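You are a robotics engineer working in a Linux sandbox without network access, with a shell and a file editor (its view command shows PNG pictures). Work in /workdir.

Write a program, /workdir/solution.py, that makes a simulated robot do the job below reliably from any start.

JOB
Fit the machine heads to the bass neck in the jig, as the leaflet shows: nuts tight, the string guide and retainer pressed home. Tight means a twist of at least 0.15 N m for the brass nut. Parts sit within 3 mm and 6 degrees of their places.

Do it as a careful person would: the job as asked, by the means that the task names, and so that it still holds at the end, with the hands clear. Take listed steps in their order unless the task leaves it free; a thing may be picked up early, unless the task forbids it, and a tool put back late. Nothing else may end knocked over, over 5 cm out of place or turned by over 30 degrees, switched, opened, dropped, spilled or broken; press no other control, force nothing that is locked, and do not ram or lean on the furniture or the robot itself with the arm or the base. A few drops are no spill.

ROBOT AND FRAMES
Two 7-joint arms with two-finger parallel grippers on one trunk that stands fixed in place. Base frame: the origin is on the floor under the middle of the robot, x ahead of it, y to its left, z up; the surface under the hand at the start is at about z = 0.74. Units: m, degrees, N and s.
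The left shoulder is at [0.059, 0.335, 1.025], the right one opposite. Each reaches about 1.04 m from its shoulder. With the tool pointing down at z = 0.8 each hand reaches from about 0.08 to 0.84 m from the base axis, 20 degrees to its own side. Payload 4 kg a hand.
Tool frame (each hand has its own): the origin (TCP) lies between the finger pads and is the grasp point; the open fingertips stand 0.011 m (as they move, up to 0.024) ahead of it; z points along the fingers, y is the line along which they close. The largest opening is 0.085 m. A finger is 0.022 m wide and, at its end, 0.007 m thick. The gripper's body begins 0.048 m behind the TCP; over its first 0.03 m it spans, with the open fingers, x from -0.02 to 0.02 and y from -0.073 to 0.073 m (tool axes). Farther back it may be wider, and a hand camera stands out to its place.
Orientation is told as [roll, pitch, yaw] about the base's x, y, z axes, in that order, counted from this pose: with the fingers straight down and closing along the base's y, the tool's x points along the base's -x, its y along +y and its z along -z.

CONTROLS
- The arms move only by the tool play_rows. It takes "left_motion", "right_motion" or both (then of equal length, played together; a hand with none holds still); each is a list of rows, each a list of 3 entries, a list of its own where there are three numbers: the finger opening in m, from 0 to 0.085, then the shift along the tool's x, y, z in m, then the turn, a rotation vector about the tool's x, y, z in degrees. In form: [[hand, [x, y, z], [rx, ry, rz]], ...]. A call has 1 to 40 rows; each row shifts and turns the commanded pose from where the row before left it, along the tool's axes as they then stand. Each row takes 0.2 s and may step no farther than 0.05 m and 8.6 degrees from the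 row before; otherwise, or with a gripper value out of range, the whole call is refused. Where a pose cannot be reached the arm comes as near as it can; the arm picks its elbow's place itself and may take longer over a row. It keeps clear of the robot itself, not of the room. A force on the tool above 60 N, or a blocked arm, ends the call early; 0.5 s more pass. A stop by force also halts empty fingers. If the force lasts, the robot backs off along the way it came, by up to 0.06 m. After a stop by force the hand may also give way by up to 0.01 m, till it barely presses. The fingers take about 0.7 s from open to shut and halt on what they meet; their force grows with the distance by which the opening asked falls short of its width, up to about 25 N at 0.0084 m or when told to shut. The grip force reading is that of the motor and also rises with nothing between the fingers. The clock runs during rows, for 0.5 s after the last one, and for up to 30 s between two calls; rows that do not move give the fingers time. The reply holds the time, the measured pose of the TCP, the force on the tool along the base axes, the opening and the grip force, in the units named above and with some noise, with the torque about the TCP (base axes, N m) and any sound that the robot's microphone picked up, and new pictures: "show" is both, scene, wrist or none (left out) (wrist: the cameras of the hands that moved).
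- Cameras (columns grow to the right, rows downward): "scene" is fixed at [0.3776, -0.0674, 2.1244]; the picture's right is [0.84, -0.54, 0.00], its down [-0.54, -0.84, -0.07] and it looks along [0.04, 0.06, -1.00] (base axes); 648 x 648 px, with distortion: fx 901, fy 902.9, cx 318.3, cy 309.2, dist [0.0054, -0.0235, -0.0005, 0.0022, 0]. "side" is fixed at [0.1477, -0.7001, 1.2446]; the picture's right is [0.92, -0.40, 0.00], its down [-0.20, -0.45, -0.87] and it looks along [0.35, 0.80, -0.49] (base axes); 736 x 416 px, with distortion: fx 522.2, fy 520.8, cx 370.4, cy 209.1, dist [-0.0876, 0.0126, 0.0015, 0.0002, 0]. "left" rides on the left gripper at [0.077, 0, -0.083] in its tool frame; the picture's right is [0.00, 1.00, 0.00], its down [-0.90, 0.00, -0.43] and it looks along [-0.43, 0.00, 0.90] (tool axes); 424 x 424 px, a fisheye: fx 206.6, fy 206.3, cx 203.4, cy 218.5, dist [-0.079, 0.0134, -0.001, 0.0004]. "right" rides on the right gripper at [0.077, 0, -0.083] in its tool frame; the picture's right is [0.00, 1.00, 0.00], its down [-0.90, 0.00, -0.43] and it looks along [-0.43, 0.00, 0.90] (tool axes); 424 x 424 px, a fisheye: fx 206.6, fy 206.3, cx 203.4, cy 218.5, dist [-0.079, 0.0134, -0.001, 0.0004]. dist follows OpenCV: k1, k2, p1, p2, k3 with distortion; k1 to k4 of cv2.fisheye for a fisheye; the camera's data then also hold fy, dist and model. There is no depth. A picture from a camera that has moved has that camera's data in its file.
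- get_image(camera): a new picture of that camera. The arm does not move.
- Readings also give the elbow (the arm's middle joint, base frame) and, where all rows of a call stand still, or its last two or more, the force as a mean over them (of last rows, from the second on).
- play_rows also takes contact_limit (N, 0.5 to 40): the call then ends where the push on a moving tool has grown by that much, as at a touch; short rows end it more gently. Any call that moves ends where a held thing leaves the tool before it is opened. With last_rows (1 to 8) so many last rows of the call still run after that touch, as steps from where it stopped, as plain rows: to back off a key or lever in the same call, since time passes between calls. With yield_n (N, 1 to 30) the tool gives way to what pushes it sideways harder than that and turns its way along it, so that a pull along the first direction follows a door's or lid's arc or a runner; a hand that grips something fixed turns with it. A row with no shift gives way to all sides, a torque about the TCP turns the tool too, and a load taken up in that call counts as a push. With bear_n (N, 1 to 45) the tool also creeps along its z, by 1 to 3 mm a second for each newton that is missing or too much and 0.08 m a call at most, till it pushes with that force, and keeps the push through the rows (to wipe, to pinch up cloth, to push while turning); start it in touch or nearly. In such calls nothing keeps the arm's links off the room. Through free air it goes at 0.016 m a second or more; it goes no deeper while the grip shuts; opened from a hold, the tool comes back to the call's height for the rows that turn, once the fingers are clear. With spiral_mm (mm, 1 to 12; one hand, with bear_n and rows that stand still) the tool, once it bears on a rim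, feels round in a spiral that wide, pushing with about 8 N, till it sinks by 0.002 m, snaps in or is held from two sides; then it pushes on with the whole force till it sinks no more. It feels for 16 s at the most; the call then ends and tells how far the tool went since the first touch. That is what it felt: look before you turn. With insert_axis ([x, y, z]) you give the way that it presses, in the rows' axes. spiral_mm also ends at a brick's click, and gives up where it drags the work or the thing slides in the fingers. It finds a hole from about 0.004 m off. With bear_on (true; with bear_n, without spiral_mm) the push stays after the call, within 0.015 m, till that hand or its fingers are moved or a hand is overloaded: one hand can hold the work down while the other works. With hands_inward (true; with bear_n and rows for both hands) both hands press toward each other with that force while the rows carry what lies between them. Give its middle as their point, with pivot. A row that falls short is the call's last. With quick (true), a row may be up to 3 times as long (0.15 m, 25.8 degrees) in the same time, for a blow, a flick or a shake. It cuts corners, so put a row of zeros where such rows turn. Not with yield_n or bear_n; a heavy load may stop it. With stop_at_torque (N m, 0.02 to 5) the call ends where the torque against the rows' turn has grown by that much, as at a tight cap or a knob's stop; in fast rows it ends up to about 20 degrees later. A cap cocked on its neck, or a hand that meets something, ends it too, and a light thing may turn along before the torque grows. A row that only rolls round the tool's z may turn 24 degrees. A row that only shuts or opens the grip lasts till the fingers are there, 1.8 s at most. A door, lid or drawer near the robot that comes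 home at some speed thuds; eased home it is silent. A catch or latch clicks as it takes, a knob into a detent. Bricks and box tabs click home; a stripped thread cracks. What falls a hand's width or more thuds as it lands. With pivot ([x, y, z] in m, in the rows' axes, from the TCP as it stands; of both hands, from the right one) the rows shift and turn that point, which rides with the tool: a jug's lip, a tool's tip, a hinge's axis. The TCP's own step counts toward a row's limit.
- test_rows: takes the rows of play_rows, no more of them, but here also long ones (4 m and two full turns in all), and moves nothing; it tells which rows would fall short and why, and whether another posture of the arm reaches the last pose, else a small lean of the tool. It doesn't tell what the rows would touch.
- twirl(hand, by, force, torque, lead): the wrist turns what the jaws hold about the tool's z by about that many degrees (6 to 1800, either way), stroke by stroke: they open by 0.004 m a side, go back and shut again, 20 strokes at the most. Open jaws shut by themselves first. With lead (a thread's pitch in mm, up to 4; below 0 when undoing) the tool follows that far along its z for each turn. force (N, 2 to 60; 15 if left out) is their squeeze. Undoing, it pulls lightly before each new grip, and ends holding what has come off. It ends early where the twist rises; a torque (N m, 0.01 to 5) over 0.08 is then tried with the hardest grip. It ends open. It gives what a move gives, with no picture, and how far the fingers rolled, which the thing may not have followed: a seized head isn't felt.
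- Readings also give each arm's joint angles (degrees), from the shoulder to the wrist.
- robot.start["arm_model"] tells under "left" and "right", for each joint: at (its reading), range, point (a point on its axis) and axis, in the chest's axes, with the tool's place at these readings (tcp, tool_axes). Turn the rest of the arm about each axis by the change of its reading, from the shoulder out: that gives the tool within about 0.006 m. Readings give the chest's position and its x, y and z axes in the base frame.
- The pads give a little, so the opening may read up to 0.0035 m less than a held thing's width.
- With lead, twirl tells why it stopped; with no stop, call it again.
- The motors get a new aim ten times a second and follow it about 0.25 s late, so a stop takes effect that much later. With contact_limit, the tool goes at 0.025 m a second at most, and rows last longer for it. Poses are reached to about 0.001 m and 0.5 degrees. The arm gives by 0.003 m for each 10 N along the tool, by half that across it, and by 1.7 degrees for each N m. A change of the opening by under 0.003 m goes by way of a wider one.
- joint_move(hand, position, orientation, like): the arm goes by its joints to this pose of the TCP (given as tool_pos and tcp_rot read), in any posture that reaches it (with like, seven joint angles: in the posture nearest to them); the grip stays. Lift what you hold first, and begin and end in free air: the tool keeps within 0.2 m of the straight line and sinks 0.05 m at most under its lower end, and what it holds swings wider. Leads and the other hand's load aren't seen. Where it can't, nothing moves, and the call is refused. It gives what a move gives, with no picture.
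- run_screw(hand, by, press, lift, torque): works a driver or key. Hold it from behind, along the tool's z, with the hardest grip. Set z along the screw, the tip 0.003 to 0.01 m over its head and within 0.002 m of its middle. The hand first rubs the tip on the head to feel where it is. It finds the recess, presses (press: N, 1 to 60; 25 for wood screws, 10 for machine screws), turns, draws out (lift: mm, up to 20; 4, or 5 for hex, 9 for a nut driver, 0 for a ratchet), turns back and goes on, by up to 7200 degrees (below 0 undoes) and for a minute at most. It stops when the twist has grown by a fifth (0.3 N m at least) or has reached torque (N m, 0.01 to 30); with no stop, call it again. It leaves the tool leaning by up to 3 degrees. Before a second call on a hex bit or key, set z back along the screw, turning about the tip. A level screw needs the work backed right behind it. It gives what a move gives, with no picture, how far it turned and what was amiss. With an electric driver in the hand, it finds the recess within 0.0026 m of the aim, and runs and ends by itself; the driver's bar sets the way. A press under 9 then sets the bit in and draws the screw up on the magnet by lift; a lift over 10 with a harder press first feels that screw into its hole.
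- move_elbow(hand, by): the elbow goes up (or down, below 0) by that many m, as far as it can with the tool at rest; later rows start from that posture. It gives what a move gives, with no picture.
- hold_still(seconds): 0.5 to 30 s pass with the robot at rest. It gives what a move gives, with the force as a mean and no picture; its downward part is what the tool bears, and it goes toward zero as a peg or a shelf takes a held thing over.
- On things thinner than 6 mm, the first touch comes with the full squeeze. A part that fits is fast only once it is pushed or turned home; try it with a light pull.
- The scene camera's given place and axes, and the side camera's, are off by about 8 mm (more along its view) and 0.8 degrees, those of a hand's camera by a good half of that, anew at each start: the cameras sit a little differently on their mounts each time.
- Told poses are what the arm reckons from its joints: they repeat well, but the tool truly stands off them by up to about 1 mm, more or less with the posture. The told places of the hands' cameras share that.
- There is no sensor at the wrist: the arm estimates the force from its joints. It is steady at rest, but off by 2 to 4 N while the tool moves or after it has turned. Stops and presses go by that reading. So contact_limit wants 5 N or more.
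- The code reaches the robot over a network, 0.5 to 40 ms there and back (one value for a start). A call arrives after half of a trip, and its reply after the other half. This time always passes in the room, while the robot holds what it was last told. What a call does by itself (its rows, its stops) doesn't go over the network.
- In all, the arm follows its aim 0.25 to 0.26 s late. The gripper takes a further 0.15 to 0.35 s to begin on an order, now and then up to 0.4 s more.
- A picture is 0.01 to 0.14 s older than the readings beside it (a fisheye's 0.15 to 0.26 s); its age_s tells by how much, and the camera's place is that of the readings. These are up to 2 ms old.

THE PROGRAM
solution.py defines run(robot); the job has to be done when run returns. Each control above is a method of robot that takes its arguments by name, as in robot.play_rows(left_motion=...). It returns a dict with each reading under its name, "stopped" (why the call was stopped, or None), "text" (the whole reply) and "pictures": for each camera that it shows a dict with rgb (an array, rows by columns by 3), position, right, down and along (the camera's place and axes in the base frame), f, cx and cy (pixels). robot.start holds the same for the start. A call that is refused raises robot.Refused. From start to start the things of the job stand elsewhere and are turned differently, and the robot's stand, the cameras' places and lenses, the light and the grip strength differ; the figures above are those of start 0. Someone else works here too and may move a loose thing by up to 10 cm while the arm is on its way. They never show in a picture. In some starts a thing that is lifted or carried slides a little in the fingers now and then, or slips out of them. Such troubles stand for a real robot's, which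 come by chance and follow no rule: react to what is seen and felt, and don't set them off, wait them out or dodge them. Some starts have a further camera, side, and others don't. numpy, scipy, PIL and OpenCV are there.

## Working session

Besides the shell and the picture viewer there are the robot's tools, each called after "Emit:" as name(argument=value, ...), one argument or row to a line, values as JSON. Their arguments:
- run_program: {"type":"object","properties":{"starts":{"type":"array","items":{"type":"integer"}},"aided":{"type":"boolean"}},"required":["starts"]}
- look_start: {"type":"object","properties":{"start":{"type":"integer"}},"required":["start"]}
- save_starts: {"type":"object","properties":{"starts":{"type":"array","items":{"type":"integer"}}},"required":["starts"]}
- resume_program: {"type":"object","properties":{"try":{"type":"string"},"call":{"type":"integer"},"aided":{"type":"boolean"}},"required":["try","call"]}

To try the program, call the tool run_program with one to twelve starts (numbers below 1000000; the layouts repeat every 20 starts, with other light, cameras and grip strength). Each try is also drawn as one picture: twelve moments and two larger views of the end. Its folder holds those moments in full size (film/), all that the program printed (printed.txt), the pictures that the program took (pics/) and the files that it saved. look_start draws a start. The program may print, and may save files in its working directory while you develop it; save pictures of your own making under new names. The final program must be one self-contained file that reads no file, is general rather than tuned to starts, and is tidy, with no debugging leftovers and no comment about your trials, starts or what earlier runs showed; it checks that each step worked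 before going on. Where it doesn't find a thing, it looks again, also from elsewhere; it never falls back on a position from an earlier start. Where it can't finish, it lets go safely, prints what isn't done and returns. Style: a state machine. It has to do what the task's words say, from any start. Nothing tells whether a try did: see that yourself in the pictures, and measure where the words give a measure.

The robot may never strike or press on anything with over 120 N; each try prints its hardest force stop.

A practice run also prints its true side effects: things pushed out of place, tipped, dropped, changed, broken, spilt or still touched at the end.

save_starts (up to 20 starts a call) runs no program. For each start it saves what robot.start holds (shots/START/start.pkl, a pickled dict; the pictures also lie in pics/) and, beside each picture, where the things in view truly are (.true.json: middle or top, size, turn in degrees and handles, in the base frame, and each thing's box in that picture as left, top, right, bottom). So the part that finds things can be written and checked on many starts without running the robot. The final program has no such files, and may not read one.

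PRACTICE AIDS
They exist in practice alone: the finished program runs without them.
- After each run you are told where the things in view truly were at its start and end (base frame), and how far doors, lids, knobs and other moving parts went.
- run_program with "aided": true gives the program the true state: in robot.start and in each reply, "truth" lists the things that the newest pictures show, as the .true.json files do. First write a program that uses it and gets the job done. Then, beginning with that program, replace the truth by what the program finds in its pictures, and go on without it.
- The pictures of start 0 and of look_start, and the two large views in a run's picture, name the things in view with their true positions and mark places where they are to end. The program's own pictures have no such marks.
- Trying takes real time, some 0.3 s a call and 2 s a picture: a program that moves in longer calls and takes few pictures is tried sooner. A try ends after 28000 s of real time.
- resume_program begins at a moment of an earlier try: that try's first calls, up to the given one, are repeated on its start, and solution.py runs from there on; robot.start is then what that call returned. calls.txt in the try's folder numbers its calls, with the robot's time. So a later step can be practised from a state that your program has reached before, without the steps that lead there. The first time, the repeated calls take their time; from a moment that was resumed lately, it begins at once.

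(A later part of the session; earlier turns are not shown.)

```bash
cd /workdir; cat ex/e10.py | cut -c1-220; grep -v PIC runs/010_start20/log.txt | sed 's/ q\[.*\]//' | cut -c1-170 | sed -n '8,34p'; grep -h "heard\|left the tool" runs/01[124]*/log.txt | sed 's/.* q\[[^]]*\]//' | sort | uniq -c | cut -c1-200
```

```text
def roll(A,deg,step=24,**o):
    n=int(np.ceil(abs(deg)/step))
    return A._play([[A.asked_opening/1000,[0,0,o.get('lead',0)*deg/n/360/1000],[0,0,deg/n]] for _ in range(n)],**{k:v for k,v in o.items() if k!='lead'})
def run(robot):
    R,rig,L,Rr=setup(robot); A=Rr
    def nut(): t=min(R.things('nut'),key=lambda t:apart(tp(t),A.hand)); R.log('NUT',t['centre'],t['foot_top_z'],t['yaw'],t['tilt']); return t
    A.look(); t=nut()
    A.grip(33); A.move(pose(461.4,101.7,75.5,t['yaw']+30+60))
    z=75.5
    for i in range(9):
        A.grip(11); roll(A,12,6,lead=1)
        s=roll(A,288,24 if i<5 else 12,lead=1,stop_at_torque=0.15); A.look(); nut()
        if s and i>=4: break
        z-=300/360; A.aim=A.hand; A.grip(33)
        w=180-A.reading('joint angles')[6]
        roll(A,-(w-10)//60*60 if s else -300); A.aim=A.hand; A.move(pose(461.4,101.7,z,yaw_of(A.hand)))
    for i in range(14):
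        roll(A,5,2.5); A.look(); nut()
    A.grip(33); A.look(); nut(); L.look()
NUT [0.461, 0.101, 0.794] [0.79, 0.798] 30.0 0
  #8 318s r grip [2] p[461.7, 102.2, 74.0] r[0.0, -0.2, 119.5] F[-2.8, 2.2, 3.3] M[-0.14, 0.4, -0.68] w33.7/0.0
  #9 323s r roll [13] p[461.8, 101.4, 74.1] r[0.1, -0.1, 59.7] F[1.2, -0.4, -0.6] M[-0.07, 0.07, 0.05] w33.3/0.0
  #10 324s r move [2] p[461.0, 101.5, 74.5] r[0.1, -0.1, 59.8] F[0.8, -0.4, -1.4] M[0.01, 0.0, 0.14] w33.3/0.1
  #11 325s r grip [2] p[461.2, 101.4, 74.6] r[0.1, -0.1, 59.8] F[1.6, -0.5, -1.1] M[-0.08, 0.13, 0.13] w20.8/20.7
  #12 326s r roll [2] p[461.2, 101.5, 74.6] r[0.0, 0.0, 47.9] F[1.3, -1.0, -1.0] M[0.04, 0.18, -0.02] w20.8/20.4
  #13 330s r roll [('right_motion', 12), ('stop_at_torque', 0.15)] p[461.5, 102.1, 74.1] r[0.0, 0.1, 119.3] F[-5.0, 0.0, 5.9] M[-0.49, 0.23, -0.66] w20.8/20.8
NUT [0.461, 0.102, 0.793] [0.789, 0.797] 90.0 0
  #15 332s r grip [2] p[461.5, 102.0, 73.0] r[0.0, 0.2, 119.8] F[-3.1, 3.8, 4.5] M[-0.42, 0.29, -0.66] w33.7/0.1
  #16 336s r roll [13] p[461.8, 102.4, 73.5] r[0.0, 0.0, 59.9] F[0.3, -0.4, 0.1] M[0.04, -0.06, 0.14] w33.7/0.0
  #17 337s r move [2] p[460.9, 101.6, 73.7] r[-0.1, 0.0, 59.8] F[-0.9, 0.5, 0.6] M[-0.13, -0.23, 0.12] w33.7/0.0
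  #18 339s r grip [2] p[460.9, 101.5, 73.6] r[-0.1, 0.0, 59.8] F[-1.2, 0.1, 0.4] M[-0.19, -0.36, 0.07] w20.8/20.1
  #19 340s r roll [2] p[460.9, 101.4, 73.5] r[-0.1, 0.0, 48.0] F[-1.0, 0.7, -0.3] M[-0.1, -0.23, 0.15] w20.8/20.6
  #20 344s r roll [('right_motion', 12), ('stop_at_torque', 0.15)] p[461.4, 101.2, 72.9] r[-0.1, -0.2, 119.6] F[-2.2, 0.6, 5.7] M[-0.2, 0.47, -0.85] w20.8/20.6
NUT [0.461, 0.101, 0.792] [0.788, 0.796] 150.0 0
  #22 346s r grip [2] p[461.1, 101.5, 72.8] r[-0.1, -0.2, 119.7] F[-2.0, 1.5, 5.0] M[-0.15, 0.49, -0.82] w33.7/0.0
  #23 351s r roll [13] p[461.4, 100.9, 71.8] r[0.0, -0.1, 59.9] F[-0.1, -1.7, 0.6] M[0.06, -0.12, -0.01] w33.7/0.0
  #24 352s r move [2] p[460.9, 102.4, 73.4] r[-0.1, -0.1, 59.9] F[-0.3, -0.7, 0.6] M[0.02, 0.0, -0.13] w33.7/0.1
  #25 353s r grip [2] p[461.3, 102.2, 73.5] r[-0.1, 0.0, 59.9] F[-0.2, -1.6, 1.0] M[0.11, -0.16, -0.03] w20.8/20.6
  #26 354s r roll [2] p[461.5, 102.1, 73.5] r[-0.1, 0.0, 47.8] F[1.9, -3.3, 1.5] M[-0.01, 0.11, -0.08] w20.8/20.4
  #27 358s r roll [('right_motion', 12), ('stop_at_torque', 0.15)] p[460.6, 102.5, 72.6] r[0.0, 0.3, 119.7] F[-3.0, 3.0, 3.7] M[-0.19, 0.21, -0.68] w21.1/20.6
NUT [0.461, 0.102, 0.791] [0.787, 0.795] -150.0 0
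  #29 360s r grip [2] p[460.6, 102.5, 72.6] r[0.0, 0.2, 119.8] F[-2.9, 3.2, 3.2] M[-0.06, 0.32, -0.7] w33.7/0.0
  #30 365s r roll [13] p[460.4, 102.3, 72.0] r[0.1, 0.0, 59.8] F[0.3, 0.1, 0.1] M[0.05, 0.12, 0.06] w33.3/0.0
  #31 366s r move [2] p[461.7, 101.9, 72.1] r[0.0, 0.0, 59.7] F[-0.7, 0.3, -0.8] M[-0.02, -0.06, 0.01] w33.3/0.0
  #32 367s r grip [2] p[461.6, 101.9, 72.2] r[0.0, 0.0, 59.7] F[-1.2, 0.4, -0.5] M[-0.03, -0.1, 0.09] w21.1/20.1
  #33 368s r roll [2] p[461.6, 101.8, 72.2] r[0.0, 0.0, 48.0] F[-0.7, 1.4, -1.2] M[-0.29, -0.01, 0.03] w21.1/20.5
      1  heard: snap
      1  heard: snap stopped in row 10 (right hand): TOUCH
      1  stopped in row 1 (left hand): the held thing left the tool; the commanded pose is now the measured one
      1 SETBACK the left hand fell short of its goal (stopped in row 1 (left hand): the held thing left the tool; the commanded pose is now the measured one)
```

```bash
cd /workdir && ls && wc -l src/*.py && cat src/10_base.py src/15_shape.py src/20_view.py
```

```text
__pycache__
ba.py
ba0.py
ba1.py
build.sh
c1.py
c2.py
cam0.py
core.py
dev.py
ed.py
ex
j1.py
j2.py
j3.py
j4.py
m1.py
mont.py
off.py
pics
runs
sh.py
shots
smoke.py
solution.py
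src
src_old
start0
t1.py
t2.py
t3.py
t4.py
t5.py
tr.py
two.sh
v
xlib.py
z1.py
z2.py
z3.py
   95 src/10_base.py
   86 src/15_shape.py
  130 src/20_view.py
  107 src/25_kinds.py
   69 src/30_fit.py
  140 src/35_find.py
  115 src/40_bench.py
  184 src/50_arm.py
  926 total
"""Fit the machine heads to the bass neck in the jig.

The job runs as a state machine (class Assembly, at the end) in the order of the
leaflet: machine heads, neck, washers, nuts, string guide, string retainer.

Lengths are in mm and angles in degrees. The bench frame is the base frame with
z = 0 on the bench top. A hand's frame is its tool frame turned so that z points
up the wrist and x away from the camera. Poses are 4 x 4 matrices.
"""
from dataclasses import dataclass, field
from enum import Enum, auto
from functools import cached_property, lru_cache
from itertools import product

import cv2
import numpy as np
from scipy import ndimage
from scipy.optimize import least_squares
from scipy.spatial.transform import Rotation

BENCH_ORIGIN = np.array([0.0, 0.0, 740.0])


class Setback(Exception):
    """A step did not work and has to be begun again."""


# ---------------------------------------------------------------- geometry

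def pose(x=0.0, y=0.0, z=0.0, yaw=0.0, pitch=0.0, roll=0.0):
    return frame(Rotation.from_euler("xyz", [roll, pitch, yaw], degrees=True).as_matrix(), (x, y, z))


def frame(axes, origin):
    matrix = np.eye(4)
    matrix[:3, :3] = axes
    matrix[:3, 3] = origin
    return matrix


def inverse(matrix):
    return frame(matrix[:3, :3].T, -matrix[:3, :3].T @ matrix[:3, 3])


def apply(matrix, points):
    return np.asarray(points, float) @ matrix[:3, :3].T + matrix[:3, 3]


def turn(vector):
    """The rotation matrix of a rotation vector in degrees."""
    return cv2.Rodrigues(np.radians(np.asarray(vector, float)))[0]


def turn_vector(axes):
    return Rotation.from_matrix(axes).as_rotvec(degrees=True)


def nudged(matrix, change):
    """The pose shifted by change[:3] and turned in place by change[3:], in the outer frame."""
    return frame(turn(change[3:]) @ matrix[:3, :3], matrix[:3, 3] + change[:3])


def change_between(start, end):
    return np.r_[end[:3, 3] - start[:3, 3], turn_vector(end[:3, :3] @ start[:3, :3].T)]


def raised(matrix, height):
    return frame(matrix[:3, :3], matrix[:3, 3] + (0, 0, height))


def at_height(matrix, z):
    return raised(matrix, z - matrix[2, 3])


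def yaw_of(matrix):
    return np.degrees(np.arctan2(matrix[1, 0] - matrix[0, 1], matrix[0, 0] + matrix[1, 1]))


def tilt_of(matrix):
    return np.degrees(np.arccos(np.clip(matrix[2, 2], -1, 1)))


def apart(one, other):
    """The level distance between two poses."""
    return np.linalg.norm(one[:2, 3] - other[:2, 3])


def wrap(angle, period=360.0):
    return (angle + period / 2) % period - period / 2


def unit(vectors):
    return vectors / (np.linalg.norm(vectors, axis=-1, keepdims=True) + 1e-12)


# ---------------------------------------------------------------- shapes

class Solid:
    """A convex prism: an anticlockwise outline drawn out from z[0] to z[1], in the frame `place`."""

    def __init__(self, outline, z, place=np.eye(4)):
        self.outline, self.z, self.place = np.asarray(outline, float), z, place
        along = unit(np.roll(self.outline, -1, 0) - self.outline)
        self.rims = apply(place, [np.c_[self.outline, np.full(len(along), level)] for level in z])
        self.sides = np.c_[along[:, 1], -along[:, 0], np.zeros(len(along))] @ place[:3, :3].T
        self.ends = np.outer((-1, 1), place[:3, 2])
        self.normals = np.r_[self.sides, self.ends]
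        self.levels = (self.normals * np.r_[self.rims[0], self.rims[:, 0]]).sum(1)

    def moved(self, matrix):
        return Solid(self.outline, self.z, matrix @ self.place)

    def edges(self, outward=1):
        """Each edge as its two ends and the normals of its two faces, as long as the faces are wide."""
        sides = outward * self.sides
        lengths = np.linalg.norm(np.roll(self.outline, -1, 0) - self.outline, axis=1)
        for i in range(len(sides)):
            yield self.rims[0, i], self.rims[1, i], sides[i - 1] * lengths[i - 1], sides[i] * lengths[i]
            for rim, end in zip(self.rims, self.ends):
                yield rim[i - 1], rim[i], sides[i - 1] * np.ptp(self.z), end * np.ptp(rim @ sides[i - 1])


def block(x, y, z):
    return Solid([(x[0], y[0]), (x[1], y[0]), (x[1], y[1]), (x[0], y[1])], z)


def rod(diameter, z, x=0.0, y=0.0, sides=20):
    angles = (np.arange(sides) + 0.5) * 2 * np.pi / sides
    radius = diameter / 2 / np.cos(np.pi / sides)
    return Solid(np.c_[x + radius * np.cos(angles), y + radius * np.sin(angles)], z)


class Shape:
    """Solids with holes through them, and points all along their edges."""

    def __init__(self, solids, holes=(), spacing=1.5):
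        self.solids, self.holes = list(solids), list(holes)
        self.normals = np.concatenate([solid.normals for solid in self.solids])
        self.levels = np.concatenate([solid.levels for solid in self.solids])
        self.first_faces = np.cumsum([0] + [len(solid.levels) for solid in self.solids[:-1]])
        samples = []
        for solid in self.solids + self.holes:
            for start, end, *faces in solid.edges(-1 if solid in self.holes else 1):
                count = max(1, round(np.linalg.norm(end - start) / spacing))
                sample = np.tile([start, unit(end - start), *faces], (count, 1, 1))
                sample[:, 0] += np.outer((np.arange(count) + 0.5) / count, end - start)
                samples.append(sample)
        samples = np.concatenate(samples)
        self.points, self.tangents, self.faces = samples[:, 0], samples[:, 1], samples[:, 2:]
        self.sharp = unit(self.faces).prod(1).sum(1) < 0.6
        self.low, self.high = self.points.min(0), self.points.max(0)
        self.middle, self.radius = (self.low + self.high) / 2, np.linalg.norm(self.high - self.low) / 2

    def distance(self, points):
        """How far points lie outside, at the least; below 0 inside."""
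        distance = np.maximum(self.low - points, points - self.high).max(1)
        near = distance < 25
        heights = points[near] @ self.normals.T - self.levels
        distance[near] = np.maximum.reduceat(heights, self.first_faces, 1).min(1)
        return distance

    def entry(self, starts, ends):
        """At what share of its length each line from a start to an end enters the shape; infinite if never."""
        outside = starts @ self.normals.T - self.levels + 0.2
        slope = (ends - starts) @ self.normals.T + 1e-9
        shares = -outside / slope
        enter = np.maximum.reduceat(np.where(slope < 0, shares, 0), self.first_faces, 1)
        leave = np.minimum.reduceat(np.where(slope > 0, shares, np.inf), self.first_faces, 1)
        return np.where(enter < leave, enter, np.inf).min(1)

    def edges_seen_from(self, eye):
        """The edge points in sight: their indices, which of them lie on the outline, and the angle in
        radians that the narrower face beside each takes up."""
        rays = eye - self.points
        facing = (self.faces * rays[:, None]).sum(2) / (rays ** 2).sum(1, keepdims=True)
        least, most = facing.min(1), facing.max(1)
        index = np.flatnonzero((most > 0) & ((least <= 0) | self.sharp))
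        index = index[self.entry(eye[None], self.points[index]) > 1]
        return index, least[index] <= 0, np.where(self.sharp, np.where(least > 0, least, most), 1)[index]


# ---------------------------------------------------------------- the gripper's shape

WIDE_OPEN = 85.0
CAMERA_IN_HAND = np.array([-77.0, 0.0, 83.0])


def tip_depth(opening):
    """How far the fingertips stand below the hand's origin; they swing on links of 57 mm."""
    return np.sqrt(57.15 ** 2 - (opening / 2 - 5.5) ** 2) - 32.95


def finger_solids(opening):
    inner, tip = opening / 2, -tip_depth(opening)
    one = [block((-11, 11), (inner, inner + 7.5), (tip, tip + 18)),
           block((-11, 11), (inner, inner + 14), (tip + 18, tip + 38)),
           block((-19.5, 19.5), (inner + 1, inner + 14), (tip + 38, tip + 60)),
           block((-14, 14), (inner + 14, inner + 32), (tip + 43, 60))]
    return one + [solid.moved(pose(yaw=180)) for solid in one]


PALM = [block((-20, 20), (-66, 66), (48, 90)), block((-38, 38), (-42, 42), (62, 140))]
WRIST = [block((-102, -55), (-18, 18), (72, 125)), block((-100, 47), (-47, 47), (140, 230))]


@lru_cache(maxsize=None)
def gripper_shape(opening):
    return Shape(finger_solids(opening) + PALM + WRIST, spacing=3)


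# ---------------------------------------------------------------- pictures

# Brightness, redness and yellowness: log ratios to the bench's own colour in the same picture.
MATERIALS = {
    "bench": ((-0.7, 0.35), (-0.08, 0.08), (-0.14, 0.14)),
    "wood": ((0.4, 9), (-0.22, 0.16), (0.14, 0.52)),
    "green": ((-0.6, 0.7), (-9, -0.38), (-0.2, 0.2)),
    "brass": ((-1.3, 9), (-0.28, 0.3), (0.52, 9)),
    "steel": ((-0.1, 9), (-0.32, -0.07), (-0.3, 0.21)),
    "white": ((0.6, 9), (-0.32, -0.1), (-0.2, 0.2)),
    "black": ((-9, 0.35), (-0.38, -0.05), (-9, -0.12)),
}
COLOUR_BLUR = np.array([0.25, 0.07, 0.1], np.float32)
BENCH_COLOUR = ((3.6, 4.8), (0.12, 0.36), (0.9, 1.27))


def told_camera_pose(picture):
    u, _, vt = np.linalg.svd(np.stack([picture["right"], picture["down"], picture["along"]], 1))
    return frame(u @ vt, np.asarray(picture["position"]) * 1000 - BENCH_ORIGIN)


def sample(image, pixels, interpolation=cv2.INTER_LINEAR):
    pixels = np.asarray(pixels, np.float32)
    if not pixels.size:
        return np.zeros(pixels.shape[:-1] + image.shape[2:])
    grid = pixels.reshape(-1, *pixels.shape[-2:])
    values = cv2.remap(np.asarray(image, np.float32), grid, None, interpolation, borderMode=cv2.BORDER_CONSTANT)
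    return values.reshape(pixels.shape[:-1] + image.shape[2:])


def paint(mask, pixels, value):
    """Fill the convex hull of some pixels."""
    corners = np.round(np.clip(pixels.reshape(-1, 2), -2000, 2000) * 16).astype(np.int32)
    return cv2.fillConvexPoly(mask, cv2.convexHull(corners), value, shift=4)


class View:
    """A picture from a hand's fisheye camera, with the hand's pose and opening."""

    def __init__(self, picture, hand, mount, opening):
        self.rgb = np.asarray(picture["rgb"], np.uint8)
        self.hand = hand
        self.camera = hand @ mount
        self.opening = opening
        self.focal = np.array([picture["f"], picture.get("fy", picture["f"])])
        self.centre = np.array([picture["cx"], picture["cy"]])
        self.lens = np.r_[1.0, picture.get("dist", ())][4::-1]
        self.likenesses = {}

    @property
    def eye(self):
        return self.camera[:3, 3]

    def project(self, points):
        local = (np.asarray(points, float) - self.eye) @ self.camera[:3, :3]
        radius = np.hypot(local[..., 0], local[..., 1]) + 1e-9
        angle = np.arctan2(radius, local[..., 2])
        scale = angle * np.polyval(self.lens, np.minimum(angle, 1.4) ** 2) / radius
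        return local[..., :2] * scale[..., None] * self.focal + self.centre

    @cached_property
    def open_area(self):
        """1 where the picture shows the room, 0 on the lens's rim and the gripper."""
        rows, columns = np.indices(self.rgb.shape[:2])
        mask = (np.hypot(columns - self.centre[0], rows - self.centre[1]) < 0.98 * self.focal[0]).astype(np.uint8)
        for solid in finger_solids(self.opening) + PALM:
            paint(mask, self.project(apply(self.hand, solid.rims)), 0)
        return cv2.erode(mask, np.ones((3, 3)))

    def leave_out(self, thing):
        """Take no more notice of the pixels that a thing covers."""
        points = apply(thing.place, thing.kind.shape.points)
        ahead = points[unit(points - self.eye) @ self.camera[:3, 2] > 0.3]
        if len(ahead):
            paint(self.open_area, self.project(ahead), 0)
            self.likenesses.clear()

    def sees(self, points):
        return sample(self.open_area, self.project(points)) > 0.99

    def _tones(self):
        red, green, blue = np.moveaxis(np.log(cv2.GaussianBlur(self.rgb.astype(np.float32), (0, 0), 0.6) + 4), 2, 0)
        return np.stack([green, red - green, 1.2 * green - blue], -1)

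    @cached_property
    def bench_tone(self):
        tones = self._tones()[self.open_area > 0][::7]
        low, high = np.transpose(BENCH_COLOUR)
        brown = tones[((tones > low) & (tones < high)).all(1)]
        return np.median(brown, 0) if len(brown) > 100 else (low + high) / 2

    def likeness(self, material):
        """For each pixel, from 0 to 1, how much it looks like the material."""
        if material not in self.likenesses:
            low, high = np.float32(np.transpose(MATERIALS[material]) + self.bench_tone)
            tones = self._tones()
            within = np.minimum(tones - low, high - tones) / COLOUR_BLUR
            self.likenesses[material] = np.uint8(255 * np.clip(0.5 + within, 0, 1).prod(2) * self.open_area)
        return self.likenesses[material] / np.float32(255)
```

```bash
cd /workdir && cat src/25_kinds.py src/30_fit.py
```

```text
# ---------------------------------------------------------------- the things of the job

@dataclass(eq=False)
class Kind:
    """A sort of thing. It is found by the material of its first `marked` solids, on a grid of `grain` mm.
    It looks the same after a turn of `period` about its z. `rests` are the ways it lies by itself when
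    not upright, as pitch and roll, and `leans` further ways it may lie against something."""
    name: str
    shape: Shape
    material: str
    marked: int = 1
    grain: float = 1.0
    period: float = 360.0
    rests: tuple = ()
    leans: tuple = ()
    wobble: float = 0.0

    @property
    def small(self):
        return self.shape.radius < 60

    @cached_property
    def marker(self):
        return Shape(self.shape.solids[:self.marked], spacing=3 * self.grain)

    @cached_property
    def attitudes(self):
        """For each way of lying, upright first, the attitudes all round the vertical."""
        step = min(20.0, np.degrees(4.5 * self.grain / self.marker.radius))
        turns = [(self.period, (0, 0))] + [(360, tilt) for tilt in self.rests + self.leans]
        return [[pose(0, 0, 0, yaw, *tilt)[:3, :3] for yaw in np.arange(0, period - 0.1, period / np.ceil(period / step))]
                for period, tilt in turns]


POSTS = [(32, 24), (-32, 24), (32, -24), (-32, -24)]
PLATE_TOP = 12.0
GEARBOX_HEIGHT = 16.0
HEADSTOCK_TOP = 15.0
FRETBOARD_TOP = 25.0
PIN_HOLE_X = 70.0
SLOT_X = 98.4


def neck_section(start, end, z):
    widths = np.interp((start, end), (88, 427), (22.2, 27.6))
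    return Solid([(start, -widths[0]), (end, -widths[1]), (end, widths[1]), (start, widths[0])], z)


POCKET_WALL = Solid([(14.45, 12), (18.9, 12), (18.2, 17)], (-14.7, 14.7), pose(roll=90))
JIG = Kind("jig", Shape(
    [block((-67, 78), (-55, 55), (0, PLATE_TOP)), block((78, 292), (-20, 20), (0, PLATE_TOP)),
     block((287.5, 332), (-32, 32), (0, 28))]
    + [POCKET_WALL.moved(pose(x, y, yaw=yaw)) for x, y in POSTS for yaw in (0, 90, 180, 270)], spacing=3),
    "wood", marked=2, grain=3)
LEAFLET = Kind("leaflet", Shape(
    [block(x, (-210, 210), (-1, 0)).moved(pose(z=1, pitch=-54)) for x in ((0, 40), (0, 327))], spacing=6),
    "white", grain=5)
BOARD = Kind("washer board", Shape(
    [block((-140, 140), (-40, 40), (0, 10))], spacing=3), "green", grain=3, period=180)
RIB = Kind("rib under a washer", Shape([block((-3, 3), (-17, 17), (10, 17))]), "green")
CRADLE = Kind("cradle", Shape([block((12, 342), (-30, 30), (0, 22))], spacing=3), "wood")
NECK = Kind("neck", Shape(
    [Solid([(-72.5, -32.6), (-68.5, -39.5), (-62, -42), (57.6, -42), (88.6, -23), (88.6, 23), (57.6, 42),
            (-49.5, 42), (-57.6, 39.8), (-64.6, 33.3), (-67.8, 24.5)], (0, HEADSTOCK_TOP)),
     neck_section(86, 427, (0, 19)), neck_section(90, 95.3, (5, FRETBOARD_TOP)),
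     neck_section(101.5, 427, (5, FRETBOARD_TOP))],
    [rod(14.7, (0, HEADSTOCK_TOP), x, y) for x, y in POSTS] + [rod(4.1, (5, HEADSTOCK_TOP), PIN_HOLE_X)]
    + [rod(6.2, (20, FRETBOARD_TOP), x) for x in (172.9, 223.2, 268, 307.9, 359.8, 403.4)], spacing=3),
    "wood", grain=2, wobble=4)
HEAD = Kind("machine head", Shape(
    [block((-13.5, 13.5), (-13.5, 13.5), (0, 14.3)), rod(13.6, (10, 40.8)),
     Solid([(34.2, -4.3), (40.2, -12.7), (53.9, -14.5), (58, -11.8), (57.8, 9.4), (51.9, 14.2), (40.2, 12.7),
            (34.2, 4.3)], (9.6, 11.8)),
     rod(4, (10, 38), sides=12).moved(pose(z=10.7, pitch=90)), rod(10, (30, 59.2))]),
    "steel", marked=4, grain=1.5, rests=((0, 101), (0, -101), (-101, 0), (138, 0)), wobble=8)
WASHER = Kind("washer", Shape([rod(25, (0, 2))], [rod(14.2, (0, 2))]), "steel", period=1,
              leans=((25, 0), (50, 0), (75, 0)), wobble=8)
NUT = Kind("nut", Shape([rod(21.2, (0, 8), sides=6)], [rod(13.9, (0, 8))], spacing=1), "brass", period=60,
           rests=((90, 0),), leans=((30, 0), (0, 30), (55, 0), (0, 55)), wobble=10)
GUIDE = Kind("string guide", Shape([block((-2.8, 2.8), (-22.2, 22.2), (0, 10.3))], spacing=1), "white", period=180,
             rests=((90, 0),), wobble=6)
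RETAINER = Kind("string retainer", Shape([rod(16.6, (12, 19)), rod(4, (0, 14), sides=12)]), "black", marked=2,
                period=1, rests=((63, 0), (90, 0), (180, 0)), wobble=8)


@dataclass(eq=False)
class Thing:
    kind: Kind
    place: np.ndarray

    @property
    def middle(self):
        return apply(self.place, self.kind.marker.middle)

    def distance(self, points):
        return self.kind.shape.distance(apply(inverse(self.place), points))

    def hides(self, eye, points):
        own = inverse(self.place)
        return self.kind.shape.entry(apply(own, [eye]), apply(own, points)) < 1

    def tops(self, spots):
        """Its height over spots on the bench; 0 beside it."""
        ends = [apply(inverse(self.place), np.c_[spots, np.full(len(spots), z)]) for z in (300, 0)]
        return np.maximum(300.2 - 300 * self.kind.shape.entry(*ends), 0)


# ---------------------------------------------------------------- fitting shapes to the edges in pictures

@dataclass
class Edges:
    """Edge points of a shape, each with the pixel at which a picture shows it."""
    points: np.ndarray
    pixels: np.ndarray
    across: np.ndarray
    weights: np.ndarray
    sureness: np.ndarray

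    def misses(self, view, place):
        return ((view.project(apply(place, self.points)) - self.pixels) * self.across).sum(1)


def find_edges(view, shape, place, reach, others=(), material=None):
    """Look up to `reach` pixels across each edge in sight for a step in colour."""
    index, on_outline, beside = shape.edges_seen_from(apply(inverse(place), view.eye))
    points = apply(place, shape.points[index])
    keep = view.sees(points)
    for other in others:
        keep &= ~other.hides(view.eye, points)
    index, on_outline, beside, points = index[keep], on_outline[keep], beside[keep], points[keep]
    pixels = view.project(points)
    along = view.project(apply(place, shape.points[index] + 0.1 * shape.tangents[index])) - pixels
    outward = view.project(apply(place, shape.points[index] + 0.1 * shape.faces[index].sum(1))) - pixels
    across = unit(along[:, ::-1] * (1, -1))
    across *= np.where((across * outward).sum(1, keepdims=True) < 0, -1, 1)

    steps = np.arange(-reach - 1.5, reach + 1.6, 0.25)
    line = pixels[:, None] + steps[:, None] * across[:, None]
    slope = ndimage.gaussian_filter1d(sample(view.rgb, line, cv2.INTER_CUBIC), 2.0, axis=1, order=1, mode="nearest")
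    strength = 4 * np.linalg.norm(slope, axis=2)
    before, here, after = strength[:, :-2], strength[:, 1:-1], strength[:, 2:]
    merit = here / (here + 25) * (here >= before) * (here >= after) * (sample(view.open_area, line)[:, 1:-1] > 0.99)
    if material:
        fall = -ndimage.gaussian_filter1d(sample(view.likeness(material), line), 3.0, axis=1, order=1, mode="nearest")
        merit *= np.where(on_outline[:, None], np.clip(0.3 + 12 * fall[:, 1:-1], 0.1, 1.2), 0.7)
    best = np.arange(len(index)), (merit * np.maximum(1 - (steps[1:-1] / (reach + 0.5)) ** 2, 0)).argmax(1)
    shift = steps[1:-1][best[1]] + 0.125 * ((before - after) / np.minimum(before - 2 * here + after, -1e-3))[best]
    weights = merit[best] * (np.abs(shift) <= reach) * np.minimum(np.linalg.norm(along, axis=1) * 10, 1)
    sureness = np.interp(beside * view.focal[0], (0.2, 0.8, 2.2, 3.5), (0.5, 0.1, 0.1, 1))
    return Edges(shape.points[index], pixels + np.clip(shift, -reach, reach)[:, None] * across, across,
                 weights * sureness, sureness)


def fit_edges(shape, views, places, spread, reaches, others=(), material=None):
    """Find the change that lays a shape on its edges. `places` turns a change into the shape's pose for
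    each view; `spread` is how large a change is expected. Gives the change and how well the edges match."""
    spread = np.asarray(spread, float)
    change = np.zeros(len(spread))
    for reach in reaches:
        found = [find_edges(view, shape, place, reach, others, material)
                 for view, place in zip(views, places(change * spread))]
        weights = np.concatenate([edges.weights for edges in found])
        if len(weights) < 6:
            return change * spread, 0.0
        trials = [np.concatenate([edges.misses(*pair) for edges, *pair in zip(found, views, places(trial * spread))])
                  for trial in change + 0.02 * np.eye(len(spread) + 1, len(spread), -1)]
        slopes = np.transpose(trials[1:] - trials[0]) / 0.02
        at_zero = trials[0] - slopes @ change
        for tolerance in (1.0, 0.5, 0.3, 0.2, 0.2):
            trust = weights / (1 + ((at_zero + slopes @ change) / (tolerance * reach)) ** 2)
            change = -np.linalg.solve((slopes.T * trust) @ slopes + np.eye(len(spread)), (slopes.T * trust) @ at_zero)
    sureness = np.concatenate([edges.sureness for edges in found])
    matched = np.minimum(weights / 0.2, sureness) * np.exp(-((at_zero + slopes @ change) / 0.8) ** 2)
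    return change * spread, float(matched.sum() / sureness.sum())
```

```bash
cd /workdir && cat src/35_find.py src/40_bench.py
```

```text
# ---------------------------------------------------------------- finding things

@dataclass
class Sighting:
    place: np.ndarray
    contrast: float = 0.0
    match: float = 0.0
    belief: float = 1.0

    @property
    def score(self):
        return self.contrast * self.match * self.belief


def level_grid(centre, radius, grain):
    """A level square of points about a centre; x grows with the column, y with the row."""
    ticks = np.arange(-round(radius / grain), round(radius / grain) + 1) * grain
    return np.stack(np.meshgrid(ticks, ticks, [0.0]), -1)[:, :, 0] + centre


def cast(eye, points, z):
    """Where the lines from the eye through the points meet the level z."""
    return eye[:2] + (points[..., :2] - eye[:2]) * (z - eye[2]) / np.minimum(points[..., 2:] - eye[2], -10)


def stencil(kind, place, eye, centre, radius):
    """Weights over a level grid that take the mean around a thing from the mean inside it."""
    cells = round(radius / kind.grain)

    def outline(points):
        pixels = (cast(eye, apply(place, points), centre[2]) - centre[:2]) / kind.grain + cells
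        return paint(np.zeros((2 * cells + 1,) * 2, np.float32), pixels, 1)

    inside = np.max([outline(solid.rims) for solid in kind.marker.solids], 0)
    for hole in kind.shape.holes:
        inside *= 1 - outline(hole.rims[0]) * outline(hole.rims[1])
    around = cv2.dilate(inside, cv2.getStructuringElement(cv2.MORPH_ELLIPSE, (9, 9))) - inside
    return inside / max(inside.sum(), 1) - around / max(around.sum(), 1)


def stencil_radius(kind, view, centre):
    return 4 * kind.grain + kind.marker.radius / max(0.6, unit(view.eye - centre)[2])


def match_silhouettes(kind, views, centre, radius, floors):
    """The likeliest poses within a radius of the centre, resting at one of the floor heights."""
    spots = level_grid((*centre[:2], 0), radius, kind.grain)
    spots = np.stack([spots + (0, 0, floor) for floor in floors])
    sizes = [stencil_radius(kind, view, centre) for view in views]
    patches = [sample(view.likeness(kind.material), view.project(level_grid(centre, radius + size + 25, kind.grain)))
               for view, size in zip(views, sizes)]
    seen = np.maximum(sum(view.sees(spots) for view in views), min(1.5, len(views)))

    def best_with(attitude):
        place = frame(attitude, centre - attitude @ kind.marker.middle)
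        middles = spots + (0, 0, centre[2] - apply(place, kind.shape.points)[:, 2].min())
        total = 0
        for view, size, patch in zip(views, sizes, patches):
            contrast = cv2.matchTemplate(patch, stencil(kind, place, view.eye, centre, size), cv2.TM_CCORR)
            total += sample(contrast, (cast(view.eye, middles, centre[2]) - centre[:2]) / kind.grain + len(contrast) // 2)
        best = np.unravel_index((total / seen).argmax(), total.shape)
        return Sighting(frame(attitude, place[:3, 3] + middles[best] - centre), (total / seen)[best])

    guesses = []
    for attitudes in kind.attitudes:
        first, *rest = sorted(map(best_with, attitudes), key=lambda guess: -guess.contrast)
        guesses += [first] + [guess for guess in rest if np.linalg.norm(change_between(first.place, guess.place)) > 60][:1]
    guesses.sort(key=lambda guess: -guess.contrast)
    return [guess for guess in guesses if guess.contrast >= guesses[0].contrast - 0.15]


def contrast_of(kind, place, views):
    """How much more of its material the pictures show inside a thing's outline than around it."""
    centre = apply(place, kind.marker.middle)
    contrasts = []
    for view in views:
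        if view.sees([centre])[0]:
            size = stencil_radius(kind, view, centre)
            patch = sample(view.likeness(kind.material), view.project(level_grid(centre, size, kind.grain)))
            contrasts.append((patch * stencil(kind, place, view.eye, centre, size)).sum())
    return float(np.mean(contrasts or 0))


def refine(kind, place, views, spread, reach=3.0, others=()):
    """Fit a pose to the edges; `spread` is the doubt about it along and about the bench's axes."""
    middle = frame(np.eye(3), kind.marker.middle)

    def changed(change):
        return nudged(place @ middle, change) @ inverse(middle)

    reaches = np.geomspace(reach, 1.5, 2 + round(np.log2(reach)))
    change, match = fit_edges(kind.shape, views, lambda c: [changed(c)] * len(views), np.maximum(spread, 1e-3),
                              reaches, others, kind.material if kind.small else None)
    return Sighting(changed(change), contrast_of(kind, changed(change), views), match)


def gap_below(kind, place, others):
    """How far a thing would float over what is under it; below 0 if it would be sunk into something."""
    points = apply(place, kind.shape.points)
    return min([points[:, 2].min()] + [other.distance(points).min() for other in others if other.kind is not HEAD])


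def laid_flat(kind, place, floors):
    """The nearest pose in which the thing rests by itself on one of the floors, if there is one near."""
    ups = [place[:3, :3] @ pose(0, 0, 0, 0, *tilt)[2, :3] for tilt in ((0, 0),) + kind.rests]
    up = max(ups, key=lambda way: way[2])
    angle = np.degrees(np.arccos(min(up[2], 1)))
    attitude = turn(angle * unit(np.cross(up, (0, 0, 1)))) @ place[:3, :3]
    flat = frame(attitude, apply(place, kind.marker.middle) - attitude @ kind.marker.middle)
    gap = min(np.subtract(floors, apply(flat, kind.shape.points)[:, 2].min()), key=abs)
    return raised(flat, gap) if angle < 20 and abs(gap) < 7 else None


def locate(kind, views, centre, radius, floors=(0,), others=(), guesses=None):
    """The best sighting of a thing within a radius of the centre."""
    sightings = []
    shift, spin = 2 * kind.grain, np.degrees(3 * kind.grain / kind.marker.radius)
    for guess in guesses or match_silhouettes(kind, views, np.asarray(centre, float), radius, floors):
        spread = (shift, shift, shift * bool(kind.wobble), kind.wobble, kind.wobble, spin)
        sightings.append(refine(kind, guess.place, views, spread, 2 + 2 * kind.grain, others))
        flat = laid_flat(kind, sightings[-1].place, floors) if kind.small else None
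        if flat is not None:
            sightings[-1].belief = 0.85
            sightings.append(refine(kind, flat, views, (shift, shift, 0.1, 0, 0, spin), 3, others))
    for sighting in sightings if kind.small else ():
        sighting.belief *= np.interp(abs(gap_below(kind, sighting.place, others)), (1.5, 4), (1, 0.7))
    return max(sightings, key=lambda sighting: sighting.score)


def plan_view(views, material, grid):
    """How much each point of a grid looks like a material, going mostly by the nearest pictures."""
    total = weight = 1e-9
    for view in views:
        pixels = view.project(grid)
        nearness = (200 / np.linalg.norm((grid - view.eye) * (1.5, 1.5, 1), axis=-1)) ** 6
        total = total + nearness * sample(view.likeness(material), pixels)
        weight = weight + nearness * sample(view.open_area, pixels)
    return np.float32(total / (weight + 1e-4))


# ---------------------------------------------------------------- what lies where

PLAN_GRAIN = 3.0
PLAN = level_grid((540, -30, 0), 600, PLAN_GRAIN)[:, 70:-70]
LEAST_SCORE = 0.14


def nearest_views(views, point, count):
    seeing = [view for view in views if view.sees(level_grid(point, 12, 12)).all()]
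    return sorted(seeing, key=lambda view: np.linalg.norm((view.eye - point) * (1.5, 1.5, 1)))[:count]


class Bench:
    """The things found so far, and a plan of where the bench top shows."""

    def __init__(self):
        self.things = []
        self.bare = np.zeros(PLAN.shape[:2], bool)
        self.top = np.ones(PLAN.shape[:2], np.uint8)
        self.clutter = np.zeros(PLAN.shape[:2], np.uint8)

    def all(self, kind):
        return [thing for thing in self.things if thing.kind is kind]

    def one(self, kind):
        return next(iter(self.all(kind)), None)

    def near(self, point, radius, without=None):
        return [thing for thing in self.things if thing is not without and thing.distance(np.array([point]))[0] < radius]

    def tops(self, spots, things):
        return np.max([thing.tops(spots) for thing in things] + [np.zeros(len(spots))], 0)

    def floors(self, kind, centre, radius):
        """The heights at which a part can rest near a place."""
        spots = level_grid(centre, radius, radius / 8)[..., :2].reshape(-1, 2)
        large = [thing for thing in self.near(centre, radius + 60) if not thing.kind.small]
        tops = np.sort(self.tops(spots, large))
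        levels = np.split(tops, np.flatnonzero(np.diff(tops) > 0.7) + 1)
        ribs = [RIB.shape.high[2]] if kind is WASHER and self.one(BOARD) in large else []
        return sorted({0.0, *ribs, *(float(np.median(level)) for level in levels if len(level) > 4 and level[0] < 60)})

    def chart(self, views):
        """Note where the bench top shows, and how high unknown things on it are taken to be."""
        self.bare |= cv2.blur(plan_view(views, "bench", PLAN), (2, 2)) > 0.55
        patches = cv2.morphologyEx(np.uint8(self.bare), cv2.MORPH_OPEN, np.ones((7, 7)))
        labels = cv2.connectedComponents(cv2.dilate(patches, np.ones((5, 5))) | np.uint8(self.bare))[1] * patches
        main = np.argwhere(labels == np.bincount(labels.ravel(), minlength=2)[1:].argmax() + 1)
        if len(main):
            self.top = paint(np.zeros_like(patches), cv2.boxPoints(cv2.minAreaRect(np.float32(main[:, ::-1]))), 1)
        known = np.zeros_like(patches)
        for thing in self.things:
            for solid in thing.kind.shape.solids:
                paint(known, self._cells(apply(thing.place, solid.rims)), 1)
        unknown = cv2.erode(self.top, np.ones((7, 7))) & ~self.bare & (1 - cv2.dilate(known, np.ones((13, 13))))
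        self.clutter = np.maximum(15 * cv2.morphologyEx(unknown, cv2.MORPH_OPEN, np.ones((2, 2))),
                                  70 * cv2.morphologyEx(unknown, cv2.MORPH_OPEN, np.ones((20, 20))))

    @staticmethod
    def _cells(points):
        return (np.asarray(points)[..., :2] - PLAN[0, 0, :2]) / PLAN_GRAIN

    def read(self, plan, points):
        return sample(plan, self._cells(points), cv2.INTER_NEAREST)

    def find_large(self, kind, views, floors=(0,)):
        """Search the whole bench for a large thing."""
        centre = np.array([500.0, -50.0, max(floors) + kind.marker.middle[2]])
        grid = level_grid(centre, 330 + kind.marker.radius, kind.grain)
        plan = plan_view(views, kind.material, grid)
        for jig in self.all(JIG):
            plan *= jig.tops(grid[..., :2].reshape(-1, 2)).reshape(plan.shape) == 0
        guesses = []
        for attitude in kind.attitudes[0]:
            place = frame(attitude, centre - attitude @ kind.marker.middle)
            weights = stencil(kind, place, centre + (0, 0, 1e4), centre, kind.marker.radius + 4 * kind.grain)
            _, contrast, _, (column, row) = cv2.minMaxLoc(cv2.filter2D(plan, -1, weights))
            guesses.append((contrast, row, column))
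        centre = grid[max(guesses)[1:]]
        guesses = match_silhouettes(kind, views, centre, 3 * kind.grain, floors)
        guesses.append(Sighting(guesses[0].place @ pose(*2 * kind.marker.middle[:2], yaw=180)))
        return locate(kind, views, centre, 0, guesses=guesses)

    def find_small(self, kind, views, wanted):
        """Search the pictures for parts of a kind that are not known yet; gives the best sightings first."""
        grid = PLAN + (0, 0, 10)
        grid[..., 2] = np.maximum(10, self.tops(PLAN[..., :2].reshape(-1, 2), self.all(NECK)).reshape(PLAN.shape[:2]))
        plan = plan_view(views, kind.material, grid)
        size = kind.marker.radius / PLAN_GRAIN
        blobs = cv2.GaussianBlur(plan, (0, 0), 0.4 * size) - cv2.GaussianBlur(plan, (0, 0), 1.2 * size)
        blobs *= (blobs == ndimage.maximum_filter(blobs, int(size) + 2)) & (self.top > 0) & (self.clutter < 50)
        found, faintest = [], 0.03
        for cell in np.argsort(-blobs, axis=None)[:30]:
            centre = grid.reshape(-1, 3)[cell]
            if blobs.flat[cell] < faintest:
                break
            close = nearest_views(views, centre, 3)
            if close and not self._taken(centre, kind, found):
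                sighting = locate(kind, close, centre, 0.5 * kind.marker.radius + 5, self.floors(kind, centre, 20),
                                  self.near(centre, 60))
                if sighting.score > LEAST_SCORE and not self._taken(apply(sighting.place, kind.marker.middle), kind, found):
                    found.append(sighting)
            if sum(sighting.score > 2 * LEAST_SCORE for sighting in found) >= wanted:
                faintest = max(faintest, 0.85 * blobs.flat[cell])
        return sorted(found, key=lambda sighting: -sighting.score)[:wanted]

    def _taken(self, point, kind, found):
        """Whether a blob belongs to the leaflet or to a part that is known already."""
        alike = {"steel", "white"} if kind.material in ("steel", "white") else {kind.material}
        parts = [thing for thing in self.things if thing.kind.material in alike and thing.kind is not LEAFLET]
        parts += [Thing(kind, sighting.place) for sighting in found]
        spots = level_grid(point, 5, 5)[..., :2].reshape(-1, 2)
        return self.tops(spots, parts).any() or self.tops(3 * spots - 2 * point[:2], self.all(LEAFLET)).any()
```

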